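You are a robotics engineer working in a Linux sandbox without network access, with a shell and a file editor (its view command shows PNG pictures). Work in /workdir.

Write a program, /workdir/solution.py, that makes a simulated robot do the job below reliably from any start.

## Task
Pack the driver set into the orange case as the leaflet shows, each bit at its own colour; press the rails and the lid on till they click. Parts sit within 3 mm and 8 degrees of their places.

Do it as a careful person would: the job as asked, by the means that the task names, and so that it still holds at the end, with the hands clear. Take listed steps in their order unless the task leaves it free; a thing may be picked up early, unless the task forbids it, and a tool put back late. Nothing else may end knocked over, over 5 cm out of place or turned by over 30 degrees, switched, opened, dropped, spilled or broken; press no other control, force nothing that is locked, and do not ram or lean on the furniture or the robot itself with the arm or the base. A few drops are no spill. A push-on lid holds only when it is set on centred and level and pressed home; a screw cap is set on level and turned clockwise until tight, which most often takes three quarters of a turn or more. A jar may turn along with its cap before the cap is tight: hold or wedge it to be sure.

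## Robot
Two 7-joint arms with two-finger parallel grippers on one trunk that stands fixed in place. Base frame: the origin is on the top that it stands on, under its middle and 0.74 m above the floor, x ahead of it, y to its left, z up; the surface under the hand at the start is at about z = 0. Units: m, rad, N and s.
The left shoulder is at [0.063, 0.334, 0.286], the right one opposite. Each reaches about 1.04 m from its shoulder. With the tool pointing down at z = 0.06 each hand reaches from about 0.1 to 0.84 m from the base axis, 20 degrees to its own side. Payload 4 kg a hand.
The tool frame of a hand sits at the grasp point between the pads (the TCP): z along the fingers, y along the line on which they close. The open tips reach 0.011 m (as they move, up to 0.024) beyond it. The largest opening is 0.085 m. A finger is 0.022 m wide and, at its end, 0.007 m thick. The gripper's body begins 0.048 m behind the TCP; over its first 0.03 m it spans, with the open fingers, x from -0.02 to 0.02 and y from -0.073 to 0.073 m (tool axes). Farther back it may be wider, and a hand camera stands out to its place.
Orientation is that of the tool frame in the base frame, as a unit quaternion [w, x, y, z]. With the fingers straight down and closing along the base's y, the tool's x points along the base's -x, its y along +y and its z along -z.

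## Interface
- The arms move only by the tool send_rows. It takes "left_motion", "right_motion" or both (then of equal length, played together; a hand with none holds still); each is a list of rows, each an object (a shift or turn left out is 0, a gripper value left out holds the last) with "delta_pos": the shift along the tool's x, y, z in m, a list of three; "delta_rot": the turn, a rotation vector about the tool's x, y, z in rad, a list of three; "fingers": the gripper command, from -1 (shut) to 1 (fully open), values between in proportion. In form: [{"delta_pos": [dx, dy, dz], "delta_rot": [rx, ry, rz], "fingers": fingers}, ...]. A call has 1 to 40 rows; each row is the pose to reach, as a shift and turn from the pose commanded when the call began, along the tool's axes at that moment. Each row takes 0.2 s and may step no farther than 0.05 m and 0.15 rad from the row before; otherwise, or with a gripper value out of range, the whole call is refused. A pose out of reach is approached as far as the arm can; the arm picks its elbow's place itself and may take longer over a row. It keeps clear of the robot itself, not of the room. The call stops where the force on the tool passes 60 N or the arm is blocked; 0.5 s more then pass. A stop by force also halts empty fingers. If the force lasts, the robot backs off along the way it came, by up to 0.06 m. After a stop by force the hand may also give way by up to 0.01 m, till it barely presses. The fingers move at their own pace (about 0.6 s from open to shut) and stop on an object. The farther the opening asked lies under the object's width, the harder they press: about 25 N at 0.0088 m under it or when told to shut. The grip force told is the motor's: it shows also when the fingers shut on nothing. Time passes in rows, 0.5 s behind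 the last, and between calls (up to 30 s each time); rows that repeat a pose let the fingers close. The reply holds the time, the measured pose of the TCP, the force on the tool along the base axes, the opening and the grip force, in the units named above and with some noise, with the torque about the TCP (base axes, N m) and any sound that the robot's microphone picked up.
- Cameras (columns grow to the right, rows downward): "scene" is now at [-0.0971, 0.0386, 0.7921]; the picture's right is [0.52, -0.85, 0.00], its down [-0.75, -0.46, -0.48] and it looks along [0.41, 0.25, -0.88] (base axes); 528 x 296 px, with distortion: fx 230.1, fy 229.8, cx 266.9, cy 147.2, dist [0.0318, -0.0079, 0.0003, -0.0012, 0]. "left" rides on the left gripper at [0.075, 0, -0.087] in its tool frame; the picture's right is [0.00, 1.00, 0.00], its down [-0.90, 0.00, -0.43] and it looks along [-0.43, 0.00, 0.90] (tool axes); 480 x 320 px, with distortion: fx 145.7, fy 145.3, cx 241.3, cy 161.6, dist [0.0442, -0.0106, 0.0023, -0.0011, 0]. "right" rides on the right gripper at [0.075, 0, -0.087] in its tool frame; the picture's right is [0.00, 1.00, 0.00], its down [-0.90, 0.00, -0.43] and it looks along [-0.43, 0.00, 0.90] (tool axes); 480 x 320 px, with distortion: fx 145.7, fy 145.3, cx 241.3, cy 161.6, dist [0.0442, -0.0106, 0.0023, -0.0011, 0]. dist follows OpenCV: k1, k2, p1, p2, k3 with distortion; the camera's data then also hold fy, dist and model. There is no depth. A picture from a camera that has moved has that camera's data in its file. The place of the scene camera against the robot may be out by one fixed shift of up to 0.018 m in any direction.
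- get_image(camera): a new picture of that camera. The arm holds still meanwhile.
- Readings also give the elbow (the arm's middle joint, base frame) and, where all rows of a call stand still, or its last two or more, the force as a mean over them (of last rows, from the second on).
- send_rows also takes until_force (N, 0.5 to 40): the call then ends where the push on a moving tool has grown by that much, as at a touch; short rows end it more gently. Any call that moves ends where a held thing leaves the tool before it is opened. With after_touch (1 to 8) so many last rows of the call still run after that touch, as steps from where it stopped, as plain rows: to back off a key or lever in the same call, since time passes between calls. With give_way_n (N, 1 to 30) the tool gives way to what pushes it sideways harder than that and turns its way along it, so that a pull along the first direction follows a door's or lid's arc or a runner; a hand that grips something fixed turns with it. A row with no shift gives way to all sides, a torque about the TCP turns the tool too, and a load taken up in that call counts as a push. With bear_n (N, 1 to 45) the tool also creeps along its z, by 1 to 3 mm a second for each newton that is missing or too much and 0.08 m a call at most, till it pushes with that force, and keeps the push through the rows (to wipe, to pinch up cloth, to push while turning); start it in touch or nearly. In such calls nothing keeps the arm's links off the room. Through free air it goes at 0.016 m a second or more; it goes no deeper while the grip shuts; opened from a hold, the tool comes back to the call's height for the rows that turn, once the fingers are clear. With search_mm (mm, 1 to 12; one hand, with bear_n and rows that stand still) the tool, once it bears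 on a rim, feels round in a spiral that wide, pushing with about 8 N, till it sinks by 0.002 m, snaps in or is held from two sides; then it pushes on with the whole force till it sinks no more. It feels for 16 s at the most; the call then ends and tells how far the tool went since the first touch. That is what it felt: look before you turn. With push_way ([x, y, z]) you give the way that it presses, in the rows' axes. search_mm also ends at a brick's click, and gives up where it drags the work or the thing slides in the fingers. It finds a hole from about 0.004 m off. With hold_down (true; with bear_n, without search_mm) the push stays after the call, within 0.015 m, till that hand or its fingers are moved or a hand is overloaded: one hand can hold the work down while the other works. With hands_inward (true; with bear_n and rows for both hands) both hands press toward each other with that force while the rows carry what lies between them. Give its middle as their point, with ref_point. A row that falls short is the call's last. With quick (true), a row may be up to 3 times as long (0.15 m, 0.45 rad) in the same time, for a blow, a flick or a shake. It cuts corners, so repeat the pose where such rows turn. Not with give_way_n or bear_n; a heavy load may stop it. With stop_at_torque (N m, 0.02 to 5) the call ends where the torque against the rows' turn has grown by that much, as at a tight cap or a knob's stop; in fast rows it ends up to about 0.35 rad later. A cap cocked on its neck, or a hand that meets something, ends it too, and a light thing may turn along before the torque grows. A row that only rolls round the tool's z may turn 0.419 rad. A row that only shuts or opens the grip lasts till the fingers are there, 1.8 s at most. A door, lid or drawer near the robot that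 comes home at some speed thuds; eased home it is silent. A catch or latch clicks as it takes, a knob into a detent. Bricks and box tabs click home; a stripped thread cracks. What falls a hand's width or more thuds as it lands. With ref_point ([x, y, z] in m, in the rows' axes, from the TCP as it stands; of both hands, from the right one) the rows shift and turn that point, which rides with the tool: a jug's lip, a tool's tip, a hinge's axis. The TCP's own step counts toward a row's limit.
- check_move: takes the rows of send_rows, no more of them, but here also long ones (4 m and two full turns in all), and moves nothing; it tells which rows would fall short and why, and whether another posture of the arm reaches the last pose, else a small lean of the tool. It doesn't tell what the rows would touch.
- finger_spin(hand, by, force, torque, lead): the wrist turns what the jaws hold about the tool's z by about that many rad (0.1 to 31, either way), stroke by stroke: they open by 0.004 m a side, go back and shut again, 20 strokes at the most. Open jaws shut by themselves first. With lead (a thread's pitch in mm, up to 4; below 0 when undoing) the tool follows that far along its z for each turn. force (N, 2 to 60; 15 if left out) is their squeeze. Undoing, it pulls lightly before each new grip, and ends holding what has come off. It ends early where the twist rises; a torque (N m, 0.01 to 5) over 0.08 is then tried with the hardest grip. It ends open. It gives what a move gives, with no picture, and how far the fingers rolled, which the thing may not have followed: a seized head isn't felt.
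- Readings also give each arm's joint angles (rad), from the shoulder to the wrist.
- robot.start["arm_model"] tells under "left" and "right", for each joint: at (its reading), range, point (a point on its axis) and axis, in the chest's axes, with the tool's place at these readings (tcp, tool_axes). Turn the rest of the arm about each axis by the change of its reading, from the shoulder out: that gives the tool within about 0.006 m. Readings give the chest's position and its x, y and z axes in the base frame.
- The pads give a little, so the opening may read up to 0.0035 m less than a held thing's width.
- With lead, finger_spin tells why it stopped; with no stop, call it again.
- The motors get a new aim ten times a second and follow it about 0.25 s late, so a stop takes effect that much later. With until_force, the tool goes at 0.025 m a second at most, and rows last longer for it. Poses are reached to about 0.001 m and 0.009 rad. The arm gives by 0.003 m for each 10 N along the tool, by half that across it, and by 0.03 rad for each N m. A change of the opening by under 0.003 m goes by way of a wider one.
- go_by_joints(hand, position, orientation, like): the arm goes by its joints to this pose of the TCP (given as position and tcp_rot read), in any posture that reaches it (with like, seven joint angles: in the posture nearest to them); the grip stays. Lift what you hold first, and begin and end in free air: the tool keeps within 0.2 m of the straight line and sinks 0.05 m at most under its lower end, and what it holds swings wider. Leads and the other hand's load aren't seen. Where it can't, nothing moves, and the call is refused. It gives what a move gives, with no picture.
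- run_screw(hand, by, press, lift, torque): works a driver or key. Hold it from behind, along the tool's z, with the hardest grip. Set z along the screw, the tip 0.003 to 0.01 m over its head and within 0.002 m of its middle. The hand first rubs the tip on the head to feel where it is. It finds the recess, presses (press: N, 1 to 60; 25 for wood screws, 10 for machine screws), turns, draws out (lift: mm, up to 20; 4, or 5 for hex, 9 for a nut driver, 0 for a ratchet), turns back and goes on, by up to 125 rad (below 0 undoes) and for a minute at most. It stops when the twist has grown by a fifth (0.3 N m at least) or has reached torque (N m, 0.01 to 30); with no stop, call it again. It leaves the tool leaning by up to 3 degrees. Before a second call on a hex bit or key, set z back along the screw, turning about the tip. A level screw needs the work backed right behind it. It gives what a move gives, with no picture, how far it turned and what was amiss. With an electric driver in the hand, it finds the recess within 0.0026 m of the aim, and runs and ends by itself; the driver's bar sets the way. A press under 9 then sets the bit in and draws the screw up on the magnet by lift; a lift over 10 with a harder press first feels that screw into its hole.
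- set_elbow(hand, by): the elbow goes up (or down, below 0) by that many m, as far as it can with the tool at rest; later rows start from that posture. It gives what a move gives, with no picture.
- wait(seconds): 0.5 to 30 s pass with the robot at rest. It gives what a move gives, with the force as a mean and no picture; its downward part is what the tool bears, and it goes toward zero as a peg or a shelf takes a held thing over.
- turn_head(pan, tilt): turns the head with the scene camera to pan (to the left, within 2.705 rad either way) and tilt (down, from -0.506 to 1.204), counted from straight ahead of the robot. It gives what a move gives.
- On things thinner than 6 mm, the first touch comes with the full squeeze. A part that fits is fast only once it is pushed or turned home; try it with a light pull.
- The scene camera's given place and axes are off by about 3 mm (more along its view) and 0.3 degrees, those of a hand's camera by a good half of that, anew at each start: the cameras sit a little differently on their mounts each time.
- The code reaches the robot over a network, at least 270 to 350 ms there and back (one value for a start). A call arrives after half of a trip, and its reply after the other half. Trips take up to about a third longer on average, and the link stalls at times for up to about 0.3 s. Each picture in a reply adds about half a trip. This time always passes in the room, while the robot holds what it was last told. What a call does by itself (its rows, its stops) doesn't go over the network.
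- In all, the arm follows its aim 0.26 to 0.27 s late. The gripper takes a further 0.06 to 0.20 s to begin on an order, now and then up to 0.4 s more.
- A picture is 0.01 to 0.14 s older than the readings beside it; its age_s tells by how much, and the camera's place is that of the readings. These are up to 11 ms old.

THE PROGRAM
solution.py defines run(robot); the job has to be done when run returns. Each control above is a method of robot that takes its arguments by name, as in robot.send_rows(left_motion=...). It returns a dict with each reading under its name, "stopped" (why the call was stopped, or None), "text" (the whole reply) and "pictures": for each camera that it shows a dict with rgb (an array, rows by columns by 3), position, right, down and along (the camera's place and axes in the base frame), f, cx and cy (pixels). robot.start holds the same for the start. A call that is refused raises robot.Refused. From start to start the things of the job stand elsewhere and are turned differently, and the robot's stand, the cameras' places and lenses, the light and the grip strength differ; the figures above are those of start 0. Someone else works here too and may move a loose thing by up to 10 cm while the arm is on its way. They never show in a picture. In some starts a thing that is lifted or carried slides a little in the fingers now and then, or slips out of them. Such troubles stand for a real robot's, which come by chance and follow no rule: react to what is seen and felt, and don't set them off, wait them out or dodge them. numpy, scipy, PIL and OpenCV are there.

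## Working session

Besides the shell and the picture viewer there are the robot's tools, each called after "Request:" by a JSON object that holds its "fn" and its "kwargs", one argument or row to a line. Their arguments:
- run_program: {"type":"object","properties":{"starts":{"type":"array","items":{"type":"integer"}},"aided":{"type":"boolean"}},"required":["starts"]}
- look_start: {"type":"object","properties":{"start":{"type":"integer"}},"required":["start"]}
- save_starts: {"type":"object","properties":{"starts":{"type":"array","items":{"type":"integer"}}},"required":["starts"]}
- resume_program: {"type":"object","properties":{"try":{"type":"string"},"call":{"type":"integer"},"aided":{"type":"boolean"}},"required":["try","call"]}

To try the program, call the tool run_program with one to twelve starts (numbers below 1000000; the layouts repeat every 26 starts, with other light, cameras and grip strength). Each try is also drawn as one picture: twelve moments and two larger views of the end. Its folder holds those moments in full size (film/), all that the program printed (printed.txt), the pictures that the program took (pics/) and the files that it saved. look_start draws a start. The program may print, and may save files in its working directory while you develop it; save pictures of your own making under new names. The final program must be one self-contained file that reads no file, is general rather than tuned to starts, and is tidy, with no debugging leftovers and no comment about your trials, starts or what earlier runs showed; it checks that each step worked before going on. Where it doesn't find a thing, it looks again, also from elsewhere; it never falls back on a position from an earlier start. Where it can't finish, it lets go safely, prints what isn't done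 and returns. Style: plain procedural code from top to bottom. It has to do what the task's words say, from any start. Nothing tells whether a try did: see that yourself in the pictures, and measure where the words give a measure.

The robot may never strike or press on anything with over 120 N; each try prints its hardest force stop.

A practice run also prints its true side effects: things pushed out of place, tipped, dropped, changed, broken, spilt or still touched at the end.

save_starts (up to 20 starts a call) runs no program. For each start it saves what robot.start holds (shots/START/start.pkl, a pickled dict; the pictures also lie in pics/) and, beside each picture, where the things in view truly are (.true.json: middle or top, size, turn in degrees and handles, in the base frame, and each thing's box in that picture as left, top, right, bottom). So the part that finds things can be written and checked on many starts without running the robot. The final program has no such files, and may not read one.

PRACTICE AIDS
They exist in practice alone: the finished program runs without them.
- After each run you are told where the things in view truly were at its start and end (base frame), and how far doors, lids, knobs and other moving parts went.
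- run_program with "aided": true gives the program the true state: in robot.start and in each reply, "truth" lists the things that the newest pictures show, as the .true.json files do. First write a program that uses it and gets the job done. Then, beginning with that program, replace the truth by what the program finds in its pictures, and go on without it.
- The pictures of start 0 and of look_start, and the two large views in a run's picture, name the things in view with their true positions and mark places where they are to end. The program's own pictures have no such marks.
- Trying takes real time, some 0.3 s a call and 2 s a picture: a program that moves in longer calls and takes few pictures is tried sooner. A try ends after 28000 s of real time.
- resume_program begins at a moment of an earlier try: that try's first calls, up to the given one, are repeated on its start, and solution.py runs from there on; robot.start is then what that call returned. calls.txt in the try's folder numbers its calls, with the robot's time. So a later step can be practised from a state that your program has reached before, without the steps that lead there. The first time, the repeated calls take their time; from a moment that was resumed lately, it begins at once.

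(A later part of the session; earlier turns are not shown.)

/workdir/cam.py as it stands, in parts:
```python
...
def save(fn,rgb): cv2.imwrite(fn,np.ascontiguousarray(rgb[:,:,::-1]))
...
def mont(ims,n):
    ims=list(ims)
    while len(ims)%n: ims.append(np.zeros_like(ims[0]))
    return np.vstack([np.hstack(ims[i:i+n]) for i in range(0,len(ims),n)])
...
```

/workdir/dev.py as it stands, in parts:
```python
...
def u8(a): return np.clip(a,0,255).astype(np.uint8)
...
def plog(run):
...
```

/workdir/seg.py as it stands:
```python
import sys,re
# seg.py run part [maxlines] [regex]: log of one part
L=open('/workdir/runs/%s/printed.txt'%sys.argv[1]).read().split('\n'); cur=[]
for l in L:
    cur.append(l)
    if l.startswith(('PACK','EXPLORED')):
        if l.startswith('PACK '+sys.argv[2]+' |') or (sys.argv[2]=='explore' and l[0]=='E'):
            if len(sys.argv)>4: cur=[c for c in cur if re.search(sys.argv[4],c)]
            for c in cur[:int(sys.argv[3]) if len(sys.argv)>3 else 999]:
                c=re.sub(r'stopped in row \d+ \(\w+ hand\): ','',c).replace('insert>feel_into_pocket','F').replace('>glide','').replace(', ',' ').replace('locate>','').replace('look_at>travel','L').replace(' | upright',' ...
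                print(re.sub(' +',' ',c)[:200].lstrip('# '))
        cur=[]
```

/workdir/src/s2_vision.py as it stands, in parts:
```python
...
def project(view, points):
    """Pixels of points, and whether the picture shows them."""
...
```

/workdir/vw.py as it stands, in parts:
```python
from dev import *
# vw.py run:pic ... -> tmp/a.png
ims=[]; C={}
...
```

```bash
cd /workdir && sed -n 60,80p dev.py; cat > cr.py <<'E'
from dev import *
# cr.py run:name:pic,pic [half] -> crops round the true place of a thing
ims=[]; C={}; half=int(sys.argv[-1]) if sys.argv[-1].isdigit() else 70
for a in sys.argv[1:]:
    if a.isdigit(): continue
    r,n,ks=a.split(':')
    if r not in C: C[r]=plog(r)
    for k in ks.split(','):
        k=int(k); v=C[r][k]; t=[w['truth'][n] for w in C[r][:k+1] if n in w['truth']][-1]
        p=project(v,np.array(t['centre']))[0]; z=320/half/2
        im=cv2.warpAffine(u8(v['rgb']),np.float32([[z,0,160-z*p[0]],[0,z,160-z*p[1]]]),(320,320),flags=cv2.INTER_CUBIC); cv2.putText(im,'%d t%d'%(k,t['tilt']),(2,12),0,0.4,(255,255,255)); ims.append(im)
save('tmp/a.png',mont(ims,4))
E
python cr.py 019_start88:ratchet:47,50,51,53,57,58 019_start78:driver:59,62
```

```text
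    for f in F:
        for k in('re','old','close'):
            for v in f[k]: v['rgb']=np.float32(v['rgb'])
    return F
def use(f):
    import copy; known.clear(); known.update(copy.deepcopy(f['state']))
def crop(v,c,h=0.035,res=0.0005,label=''):
    c=np.array(c); im=u8(sample(v,raster(c[:2]-h,c[:2]+h-res/2,c[2],res))[0])[::-1].copy(); cv2.putText(im,label,(0,10),0,0.35,(255,255,255)); return im
```

View /workdir/tmp/a.png

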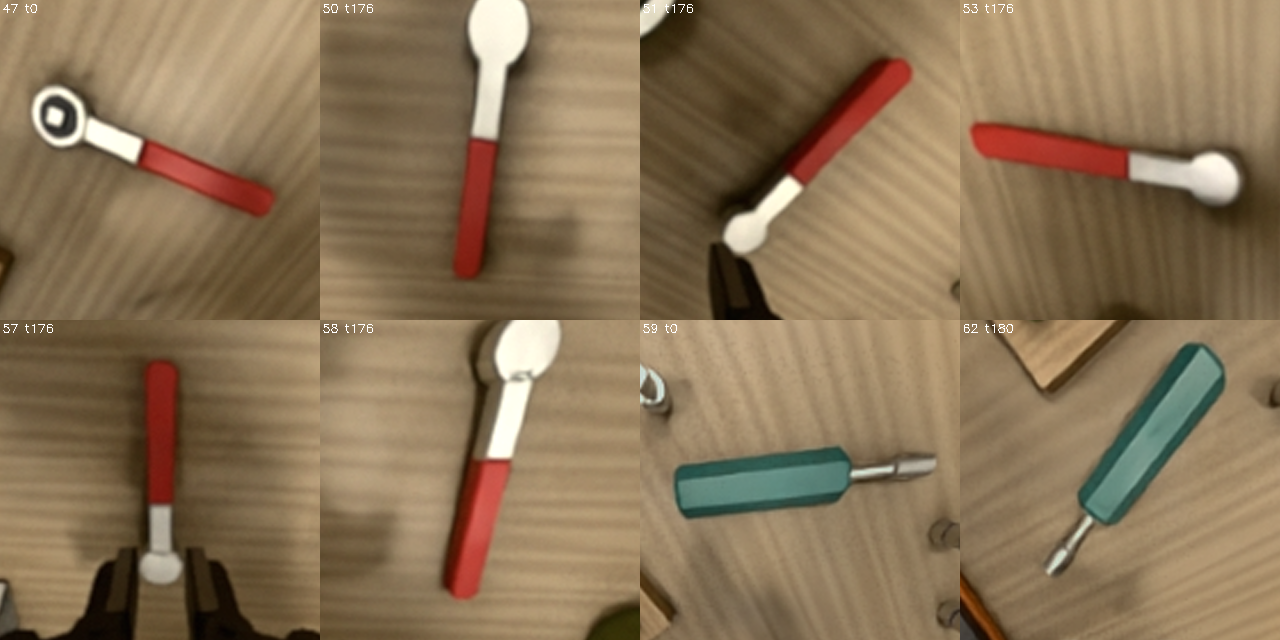

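```bash
cd /workdir && python seg.py 019_start92 "socket 10" 90 'PLAN.*\(|M ex.* [2-9] pic|M insp|pick>glide|carry|slip|F>|PACK|set_down>lower' | cut -c1-140 | grep -v holds; grep -h "M .*inspect | driver" runs/01[4-9]*/printed.txt | sed -E 's/.*score (\S+) .*/\1/' | sort | tr '\n' ' '
```

```text
PLAN socket 10 ('right' 'pitch' [-.0 -.0] 'cost' [.0 .0] 'lift' [.04 .06] array([ .6026 -.1154 . .9016]) array([.3768 .2864 .01 7.8752]) 'up
239 pick r 601.2 [.6027 -.1155 .0756] [-.7 -.6 .8] .0276 
241 pick r 604.5 [.603 -.1158 .0358] [.0 -.2 1.2] .0276 
242 pick r 605.9 [.6027 -.116 .0353] [.1 .1 .1] .0148 
243 pick r 607.8 [.6016 -.1153 .0754] [1.1 .1 -.6] .0148 
244 carry>travel r 611.8 [.3198 -.1985 .1796] [-.5 .0 .2] .0148 
245 carry>travel r 614.8 [.4348 .0299 .18] [-3.1 1.5 -1.3] .0 heard: thud | stopped (right hand): the held thing left the tool
The socket 10 has slipped out of the fingers.
M examine | socket 10 | inverted 5 pic 58 margin -.21 [ .6061 -.1014 . . ] err 199.1 -107.4 5.5 tilt 90
M examine | socket 10 | tipped 5 pic 64 margin .11 [.4076 .0056 . 1.3808] err .6 -.4 -.5 tilt 90
PLAN socket 10 ('right' 'pitch' [-.0 -.0] 'cost' [.75 .0] 'lift' [.08 .04] array([.4076 .0056 . 1.3808]) array([ .4 -.18 . . ]) 'tipped' 'ti
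271 pick r 687.1 [.4018 .0065 .1053] [.6 .7 -.3] .039 
273 pick r 691.9 [.4012 .0071 .0253] [.7 -.4 -.4] .039 
274 pick r 693.3 [.4013 .0071 .0257] [.6 -.9 .2] .0272 
275 pick r 696.0 [.4022 .007 .1059] [-.2 -.4 .6] .0 
The socket 10 has slipped out of the fingers.
M examine | socket 10 | tipped 5 pic 70 margin -.18 [ .4156 -.0299 . 1.6014] err 47.6 -24.9 -.5 tilt 90
M examine | socket 10 | tipped 5 pic 76 margin .09 [ .3684 -.0054 . 1.5341] err .4 -.4 -.5 tilt 90
PLAN socket 10 ('right' 'pitch' [.6 -.97] 'cost' [1.47 1.94] 'lift' [.04 .04] array([ .3684 -.0054 . 1.5341]) array([ .4 -.18 . 2.0944]) 'ti
310 pick r 799.3 [.3679 -.0183 .0672] [-.4 .2 .2] .0268 
312 pick r 802.6 [.3677 -.0184 .0272] [.2 .5 -.6] .0268 
313 pick r 804.1 [.3679 -.0185 .0279] [-.4 -.2 .8] .0144 
314 pick r 805.9 [.3675 -.0183 .0677] [.6 .4 -.5] .0144 
315 carry>travel r 811.7 [.32 -.1981 .1801] [-1.2 -.4 .5] .0144 
316 carry>travel r 816.6 [.3903 -.1624 .0663] [.0 -.7 .9] .0144 
317 set_down>lower r 819.5 [.3898 -.1624 .049] [.1 .0 .0] .0 the held thing left the tool
The socket 10 has slipped out of the fingers.
M examine | socket 10 | tipped 5 pic 84 margin .19 [ .3791 -.1906 . .5611] err -.9 -.6 -.5 tilt 90
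PLAN socket 10 ('left' 'pitch' [.6 -.97] 'cost' [1.2 1.94] 'lift' [.04 .04] array([ .3791 -.1906 . .5611]) array([ .24 -.1 . . ]) 'tipped' '
341 pick l 895.5 [.3682 -.1974 .0673] [.6 .1 .7] .0269 
M examine | socket 10 | tipped 5 pic 90 margin -.25 [ .4081 -.2117 . 3.6109] err -33.9 -25.7 -.5 tilt 90
M examine | socket 10 | tipped 5 pic 96 margin .14 [ .4416 -.186 . .3392] err -.4 -.0 -.5 tilt 90
PLAN socket 10 ('left' 'pitch' [.6 -.97] 'cost' [1.2 1.94] 'lift' [.04 .04] array([ .4416 -.186 . .3392]) array([ .24 -.1 . . ]) 'tipped' 'u
381 pick l 1007.1 [.4295 -.1904 .0677] [.5 -.3 .4] .0269 
384 pick l 101.8 [.4295 -.1905 .0277] [.8 -1.0 -.3] .0269 
385 pick l 1012.1 [.4295 -.1906 .0279] [.3 1.3 .4] .0148 
386 pick l 1014.0 [.4294 -.1907 .0673] [-.2 .5 .1] .0148 
387 carry>travel l 1015.2 [.4295 -.1906 .1083] [.1 .4 .2] .0148 
388 carry>travel l 1019.0 [.32 .1982 .18] [.5 -.1 -.3] .0148 
389 carry>travel l 1026.7 [.2606 -.0991 .1064] [.1 .2 -.3] .0144 
390 carry>travel l 1027.9 [.2598 -.1001 .0667] [.4 1.0 -.2] .0144 
391 set_down>lower l 1033.4 [.2606 -.1002 .0274] [-.6 .2 1.8] .0144 touch
M examine | socket 10 5 pic 102 margin .42 [ .2398 -.0997 . . ] err -.2 .3 -.5 tilt 0
PLAN socket 10 ('left' 'pitch' [-.0 -.0] 'cost' [.0 .0] 'lift' [.04 .06] array([ .2398 -.0997 . .7854]) array([.3768 .2864 .01 7.8752]) 'upr
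407 pick l 107.0 [.24 -.0999 .0755] [-.6 -.1 -.4] .0277 
409 pick l 1073.3 [.24 -.0996 .0363] [-.7 .5 -.4] .0277 
410 pick l 1074.7 [.24 -.0997 .0365] [-.3 .5 -.3] .015 
411 pick l 1076.7 [.2393 -.0995 .0761] [.0 .1 -.8] .015 
412 carry>travel l 108.3 [.3764 .2864 .1057] [-.1 .5 -.6] .0 
The socket 10 has slipped out of the fingers.
M examine | socket 10 | tipped 5 pic 108 margin -.26 [ .2421 -.0933 . 3.2946] err -12.9 -361.3 -26.5 tilt 0
M examine | socket 10 5 pic 115 margin .44 [.3626 .2681 .02 . ] err -.4 .1 -.5 tilt 0
PLAN socket 10 ('right' 'pitch' [-.0 -.0] 'cost' [.42 .0] 'lift' [.04 .06] array([.3626 .2681 .02 2.3562]) array([.3768 .2864 .01 7.8752]) '
445 pick r 1175.0 [.3624 .2676 .0962] [.1 .5 .1] .0267 
447 pick r 1178.2 [.3625 .268 .0557] [.4 -.6 -.9] .0267 
448 pick r 1179.6 [.3626 .2682 .0561] [.2 1.1 .0] .015 
449 pick r 1181.5 [.3626 .2681 .0964] [.5 -.4 -.4] .015 
450 carry>travel r 1184.7 [.3767 .2863 .1059] [.0 -.4 .4] .015 
PACK socket 10 | True .3 -.1 .0 yaw 0 tilt 0 clicks 2 t 1199.9 call 458
0.07 0.07 0.47 0.51 0.51 0.53 0.54 0.54 0.56 0.56 0.56 0.58 0.59 0.59 0.59 0.59 0.60 0.60 0.60 0.60 0.60 0.61 0.62 0.62 0.62 0.62 0.63 0.63 0.63 0.63 0.63 0.63 0.63 0.63 0.63 0.64 0.64 0.64 0.64 0.64 0.64 0.65 0.65 0.65 0.65 0.66 0.66 0.66 0.67 0.67 0.68 0.68 0.69 0.69 
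```

```bash
cd /workdir && for s in 78 81 88; do python seg.py 019_start$s "socket 17" 90 'PLAN.*\(|M ex.* [2-9] pic|M insp|M pick|pick>let|slip|F>|PACK|set_down>lower' | cut -c1-110 | grep -v holds; done; grep -h "M pick>still_there" runs/01[89]*/printed.txt | grep upright | python -c "
import sys,re,collections,numpy as np
D=collections.defaultdict(list)
for l in sys.stdin:
    m=re.search(r'\| (.*?) \|.*score (\S+) shift (\S+) err (\S+) (\S+)',l)
    if m and np.hypot(float(m[4]),float(m[5]))<12: D[m[1]].append((float(m[2]),float(m[3])))
for n,v in D.items(): v=np.array(v); print(n,len(v),np.percentile(v[:,0],[0,10,50]).round(2),np.percentile(v[:,1],[50,90,100]).round(1))
"
```

```text
PLAN socket 17 ('left' 'pitch' [-.0 -.0] 'cost' [.0 .0] 'lift' [.04 .06] array([ .2936 -.102 . .4488]) array([
M pick>still_there | socket 17 pic 87 score .70 shift .2 err .8 .0 .0 .0 tilt 0
318 pick>let_go l 801.9 [.2933 -.1014 .0389] [.1 .2 -.2] .0346 
319 pick>let_go l 803.9 [.2936 -.1024 .0794] [-1.2 .4 -.6] .0346 
PLAN socket 17 ('left' 'pitch' [-.0 -.0] 'cost' [.0 .0] 'lift' [.04 .06] array([ .2937 -.1026 . -.0748]) array
M pick>still_there | socket 17 pic 89 score .74 shift .1 err -.4 -.5 .0 .0 tilt 0
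PACK socket 17 | True -.5 .3 .0 yaw 0 tilt 0 clicks 2 t 838.8 call 337
PLAN socket 17 ('right' 'pitch' [-.0 -.0] 'cost' [.0 .0] 'lift' [.04 .06] array([.2516 .3346 . 1.7239]) array(
M pick>still_there | socket 17 pic 168 score .56 shift .1 err .6 .5 .0 .0 tilt 0
704 pick>let_go r 1893.3 [.2518 .3337 .0384] [.1 .1 -.8] .0354 
705 pick>let_go r 1895.2 [.251 .3343 .0794] [-.4 .2 -.5] .0354 
PLAN socket 17 ('right' 'pitch' [-.0 -.0] 'cost' [.0 .0] 'lift' [.04 .06] array([.252 .3346 . 2.5093]) array([
M pick>still_there | socket 17 pic 170 score .57 shift .4 err -.4 -.2 .0 .0 tilt 0
713 pick>let_go r 1908.2 [.2518 .335 .0386] [.1 .5 .0] .0356 
714 pick>let_go r 191.1 [.2521 .3343 .0785] [.1 -.3 .2] .0356 
PLAN socket 17 ('right' 'pitch' [-.0 -.0] 'cost' [.0 .0] 'lift' [.04 .06] array([.2516 .335 . 6.1745]) array([
M pick>still_there | socket 17 pic 172 score .48 shift .6 err -.8 .4 .0 .0 tilt 0
PACK socket 17 | True -.8 -.3 .0 yaw 0 tilt 0 clicks 0 t 1944.0 call 731
PLAN socket 17 ('right' 'pitch' [-.0 -.0] 'cost' [.0 .0] 'lift' [.06 .06] array([ .5522 -.0517 . 4.3947]) arra
M pick>still_there | socket 17 pic 86 score .60 shift .4 err .5 .5 .0 .0 tilt 0
316 pick>let_go r 73.6 [.5525 -.0518 .039] [.2 -.3 -.3] .0347 
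317 pick>let_go r 732.8 [.5521 -.0514 .0999] [-.6 .5 -.1] .0347 
PLAN socket 17 ('right' 'pitch' [-.0 -.0] 'cost' [.0 .0] 'lift' [.06 .06] array([ .5523 -.0518 . 4.3947]) arra
M pick>still_there | socket 17 pic 88 score .64 shift .3 err -.8 -.1 .0 .0 tilt 0
326 pick>let_go r 753.6 [.5522 -.0516 .0382] [.0 .3 .1] .0348 
327 pick>let_go r 755.9 [.5528 -.0519 .0996] [.2 .8 .2] .0348 
PLAN socket 17 ('right' 'pitch' [-.0 -.0] 'cost' [.84 .0] 'lift' [.08 .06] array([ .5517 -.0515 . 4.9183]) arr
M pick>still_there | socket 17 pic 90 score .66 shift .5 err .2 -.6 .0 .0 tilt 0
PACK socket 17 | True .2 -.5 .0 yaw 0 tilt 0 clicks 2 t 791.4 call 345
long rail 27 [0.48 0.51 0.55] [0.3 0.7 1.1]
short rail 41 [0.6  0.61 0.67] [0.6 0.8 0.9]
ratchet 38 [0.24 0.45 0.69] [1.2 2.5 3.2]
driver 24 [0.46 0.53 0.62] [0.6 1.  1.3]
socket 8 22 [0.47 0.53 0.68] [0.4 0.7 0.7]
socket 10 25 [0.42 0.56 0.7 ] [0.4 0.7 0.7]
socket 12 22 [0.48 0.52 0.63] [0.4 0.7 0.7]
socket 14 20 [0.34 0.5  0.69] [0.6 1.  1.1]
socket 17 35 [0.48 0.55 0.65] [0.4 0.7 0.7]
extension 30 [-0.18  0.01  0.18] [0.6 1.5 2.5]
red 16 [0.46 0.5  0.52] [0.5 0.6 0.8]
orange 15 [0.43 0.45 0.51] [0.9 1.4 2.4]
yellow 16 [0.27 0.29 0.35] [1.4 2.  2.3]
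green 17 [0.34 0.37 0.41] [0.7 1.3 1.5]
blue 16 [0.37 0.42 0.46] [1.4 1.8 2. ]
purple 16 [0.35 0.38 0.46] [1.  1.5 1.6]
white 14 [0.32 0.37 0.48] [0.9 1.5 1.5]
pink 13 [0.36 0.37 0.42] [0.6 1.1 1.3]
lid 15 [0.33 0.39 0.5 ] [0.5 0.9 1.1]
```

```bash
cd /workdir && cat > wd.py <<'E'
import glob,re,sys,collections,numpy as np
D=collections.defaultdict(list)
for f in sorted(glob.glob('runs/%s*/printed.txt'%sys.argv[1])):
    k=9
    for l in open(f):
        m=re.match(r'M pick>still_there \| (.*?) \| (\S+)',l)
        if m: n=m[1]+' '+m[2][:3]; k=0
        m=re.match(r'# \d+ (\S+) [lr] \S+ \[.*?\] \[.*?\] (\S+)',l)
        if m:
            k=k+1 if m[1]=='pick>glide' else 9
            if k==2: D[n].append(1000*float(m[2]))
for n,v in D.items(): print(n,len(v),np.percentile(v,[0,10,25,50,75,90,100]).round(1))
E
python wd.py '01[89]' | grep -v -E "^(red|orange|yellow|green|blue|purple|white) "; python wd.py '01[4-7]' | grep "socket 17"; python cr.py "019_start88:socket 17:85,86" "019_start92:socket 10:76,78" 25
```

```text
long rail upr 27 [19.6 19.9 20.  20.2 21.  22.  22.3]
long rail on 11 [22.2 33.9 33.9 33.9 33.9 33.9 33.9]
short rail upr 42 [19.7 19.8 19.9 20.  20.2 20.3 22.7]
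ratchet upr 39 [13.3 13.5 13.6 13.8 14.8 18.4 19.9]
driver upr 24 [24.7 25.  25.1 25.2 25.3 25.6 25.9]
socket 8 upr 22 [12.2 12.4 12.5 12.7 12.9 13.  13. ]
socket 10 upr 25 [14.5 14.7 14.7 14.9 15.  15.  15.2]
socket 10 tip 9 [13.9 14.3 14.6 14.6 14.9 17.8 27.2]
socket 12 upr 22 [17.  17.  17.1 17.2 17.3 17.4 17.4]
socket 14 upr 20 [17.1 19.4 19.6 19.7 20.  20.1 20.2]
socket 17 upr 35 [20.2 20.4 20.5 23.1 23.2 23.3 23.5]
extension upr 17 [12.5 12.6 12.6 12.7 12.8 12.9 13.1]
pink upr 13 [11.7 11.8 11.9 12.  12.1 12.1 12.1]
lid upr 15 [15.7 15.8 15.9 15.9 16.  16.1 16.2]
socket 12 tip 6 [16.6 16.8 17.1 17.2 17.4 17.5 17.7]
short rail on 1 [21.9 21.9 21.9 21.9 21.9 21.9 21.9]
short rail tip 1 [20.1 20.1 20.1 20.1 20.1 20.1 20.1]
socket 14 tip 4 [19.6 19.6 19.7 19.8 20.  20.1 20.1]
long rail inv 1 [20.1 20.1 20.1 20.1 20.1 20.1 20.1]
socket 17 upr 28 [20.2 20.4 20.5 23.2 23.2 34.8 35.6]
```

View /workdir/tmp/a.png

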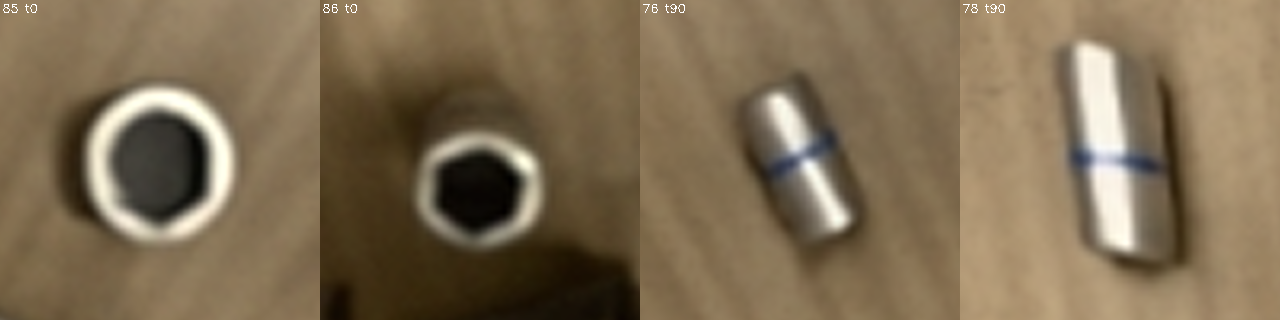

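```bash
cd /workdir && python seg.py 019_start81 "red" 12 'F>|press|PACK' | cut -c1-120; grep -E "^PACK" runs/019_start81/printed.txt | tail -4 | cut -c1-90; echo; grep -h -E "heard: .*(snap|pop)" runs/01[4-9]*/printed.txt | grep -v "^IMAGE" | sed -E 's/^# [0-9]+ (\S+) .*heard: ([^|]*).*/\1 \2/' | sort | uniq -c; grep -H -B2 -E "let_go.*heard: pop|pocket.*pop" runs/01[4-9]*/printed.txt | sed -E 's/runs.//; s/.printed.txt//; s/stopped in row [0-9]+ \(\w+ hand\): //; s/insert>//; s/>glide//' | cut -c1-150
```

```text
774 insert>press_home r 2029.1 [.4627 .2283 .0576] [-1.6 -2.6 8.5] .0117 heard: snap
PACK red | True -.7 -.2 .0 yaw 0 tilt 0 clicks 1 t 2035.8 call 779
PACK orange | True 0.6 -1.3 0.0 yaw 0 tilt 0 clicks 1 t 2085.5 call 801
PACK yellow | True -0.3 -0.6 0.0 yaw 0 tilt 0 clicks 1 t 2127.1 call 818
PACK green | True -0.2 0.2 0.0 yaw 0 tilt 0 clicks 1 t 2166.1 call 835
PACK blue | True 0.0 0.0 0.0 yaw 0 tilt 0 clicks 1 t 2214.5 call 857

      3 insert>feel_into_pocket>glide pop
      1 insert>feel_into_pocket>lower>glide pop 
     98 insert>feel_into_pocket>lower>glide snap 
     11 insert>glide pop
      7 insert>let_go>glide pop
     32 insert>press_home>glide snap
015_start0-# 295 feel_into_pocket l 703.8 [0.3691, 0.3057, 0.0615] [0.2, 0.1, -0.7] 0.0232 
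015_start0-# 296 feel_into_pocket>lower l 706.7 [0.3699, 0.3066, 0.0458] [0.8, 0.1, -0.1] 0.0232 touch
015_start0:# 297 let_go l 708.1 [0.3698, 0.3066, 0.0458] [-0.6, -0.7, -0.1] 0.0293 heard: pop
--
015_start10-# 280 glide r 663.5 [0.2642, 0.2074, 0.1014] [0.2, 0.0, -1.0] 0.0233 
015_start10-# 281 feel_into_pocket>lower r 670.2 [0.2645, 0.2076, 0.0466] [-0.1, 0.1, 0.1] 0.0233 touch
015_start10:# 282 let_go r 671.6 [0.2645, 0.2075, 0.0464] [-0.1, 0.9, 0.4] 0.0292 heard: pop
--
015_start15-# 228 glide r 585.6 [0.3413, 0.193, 0.1006] [-0.4, -0.4, -0.2] 0.0231 
015_start15-# 229 feel_into_pocket>lower r 592.5 [0.3409, 0.1933, 0.0456] [0.2, 1.2, 1.3] 0.0231 touch
015_start15:# 230 let_go r 594.3 [0.3409, 0.1932, 0.0454] [0.4, 0.3, -0.2] 0.0292 heard: pop
--
016_start5-# 98 glide r 305.7 [0.4081, 0.1936, 0.0808] [0.1, 0.0, 0.3] 0.02 
016_start5-# 99 feel_into_pocket>lower r 309.8 [0.4084, 0.1931, 0.0513] [0.5, -1.8, -1.3] 0.02 heard: snap | touch
016_start5:# 100 feel_into_pocket r 311.2 [0.4088, 0.1927, 0.0664] [-0.2, 0.6, -0.8] 0.02 heard: pop
--
017_start6-# 378 glide r 955.4 [0.3925, 0.1254, 0.1013] [-0.8, -0.1, -0.3] 0.0232 
017_start6-# 379 feel_into_pocket>lower r 962.4 [0.3922, 0.1266, 0.0457] [0.4, -0.2, 0.6] 0.0232 touch
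017_start6:# 380 let_go r 963.9 [0.3922, 0.1266, 0.0456] [-0.5, -0.2, -0.5] 0.0273 heard: pop
--
018_start52-# 407 feel_into_pocket l 1215.7 [0.3333, 0.3243, 0.0612] [-0.1, 0.5, -6.1] 0.0199 
018_start52-# 408 feel_into_pocket l 1216.9 [0.3394, 0.3236, 0.0632] [-1.5, -0.1, -7.1] 0.0199 
018_start52:# 409 feel_into_pocket>lower l 1219.1 [0.3392, 0.3235, 0.0586] [0.2, 1.0, 0.1] 0.0199 heard: pop | touch
--
018_start53-# 387 glide l 929.4 [0.3424, 0.1427, 0.1038] [0.7, -0.7, -0.6] 0.0232 
018_start53-# 388 feel_into_pocket>lower l 936.3 [0.3425, 0.1423, 0.0486] [0.0, 0.4, -0.6] 0.0232 touch
018_start53:# 389 let_go l 937.6 [0.3427, 0.1427, 0.0484] [-0.9, 0.0, 0.6] 0.0272 heard: pop
--
018_start68-# 109 glide l 324.6 [0.4183, 0.2874, 0.08] [0.0, -0.6, -0.9] 0.0199 
018_start68-# 110 feel_into_pocket>lower l 329.1 [0.4184, 0.2879, 0.0488] [0.0, -0.5, -3.4] 0.0199 heard: snap | touch
018_start68:# 111 feel_into_pocket l 330.8 [0.4189, 0.2877, 0.0641] [0.1, 0.1, 0.2] 0.0204 heard: pop
--
018_start76-# 718 press_home l 1803.1 [0.3479, 0.2801, 0.1129] [4.6, 2.4, 16.3] 0.0162 heard: snap
018_start76-# 719 let_go l 1805.0 [0.3479, 0.2801, 0.1129] [0.1, -0.1, 0.0] 0.0204 
018_start76:# 720 let_go l 1808.5 [0.3427, 0.2804, 0.202] [0.5, -0.3, -1.1] 0.0204 heard: pop
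--
019_start81-# 149 glide l 453.6 [0.4628, 0.2019, 0.0823] [0.1, 0.8, -0.1] 0.0199 
019_start81-# 150 feel_into_pocket>lower l 458.4 [0.4629, 0.2018, 0.0465] [0.7, 0.3, -2.8] 0.0199 heard: snap | touch
019_start81:# 151 let_go l 459.7 [0.4627, 0.2019, 0.0479] [0.6, 1.0, -0.1] 0.0245 heard: pop
--
019_start88-# 141 glide r 376.6 [0.2379, 0.1763, 0.1006] [-0.4, 0.3, -0.4] 0.0199 
019_start88-# 142 feel_into_pocket>lower r 382.8 [0.2376, 0.1763, 0.0506] [0.4, 0.1, -2.7] 0.0199 heard: snap | touch
019_start88:# 143 feel_into_pocket r 384.3 [0.2377, 0.1773, 0.064] [-0.4, 0.1, -0.7] 0.0199 heard: pop
```

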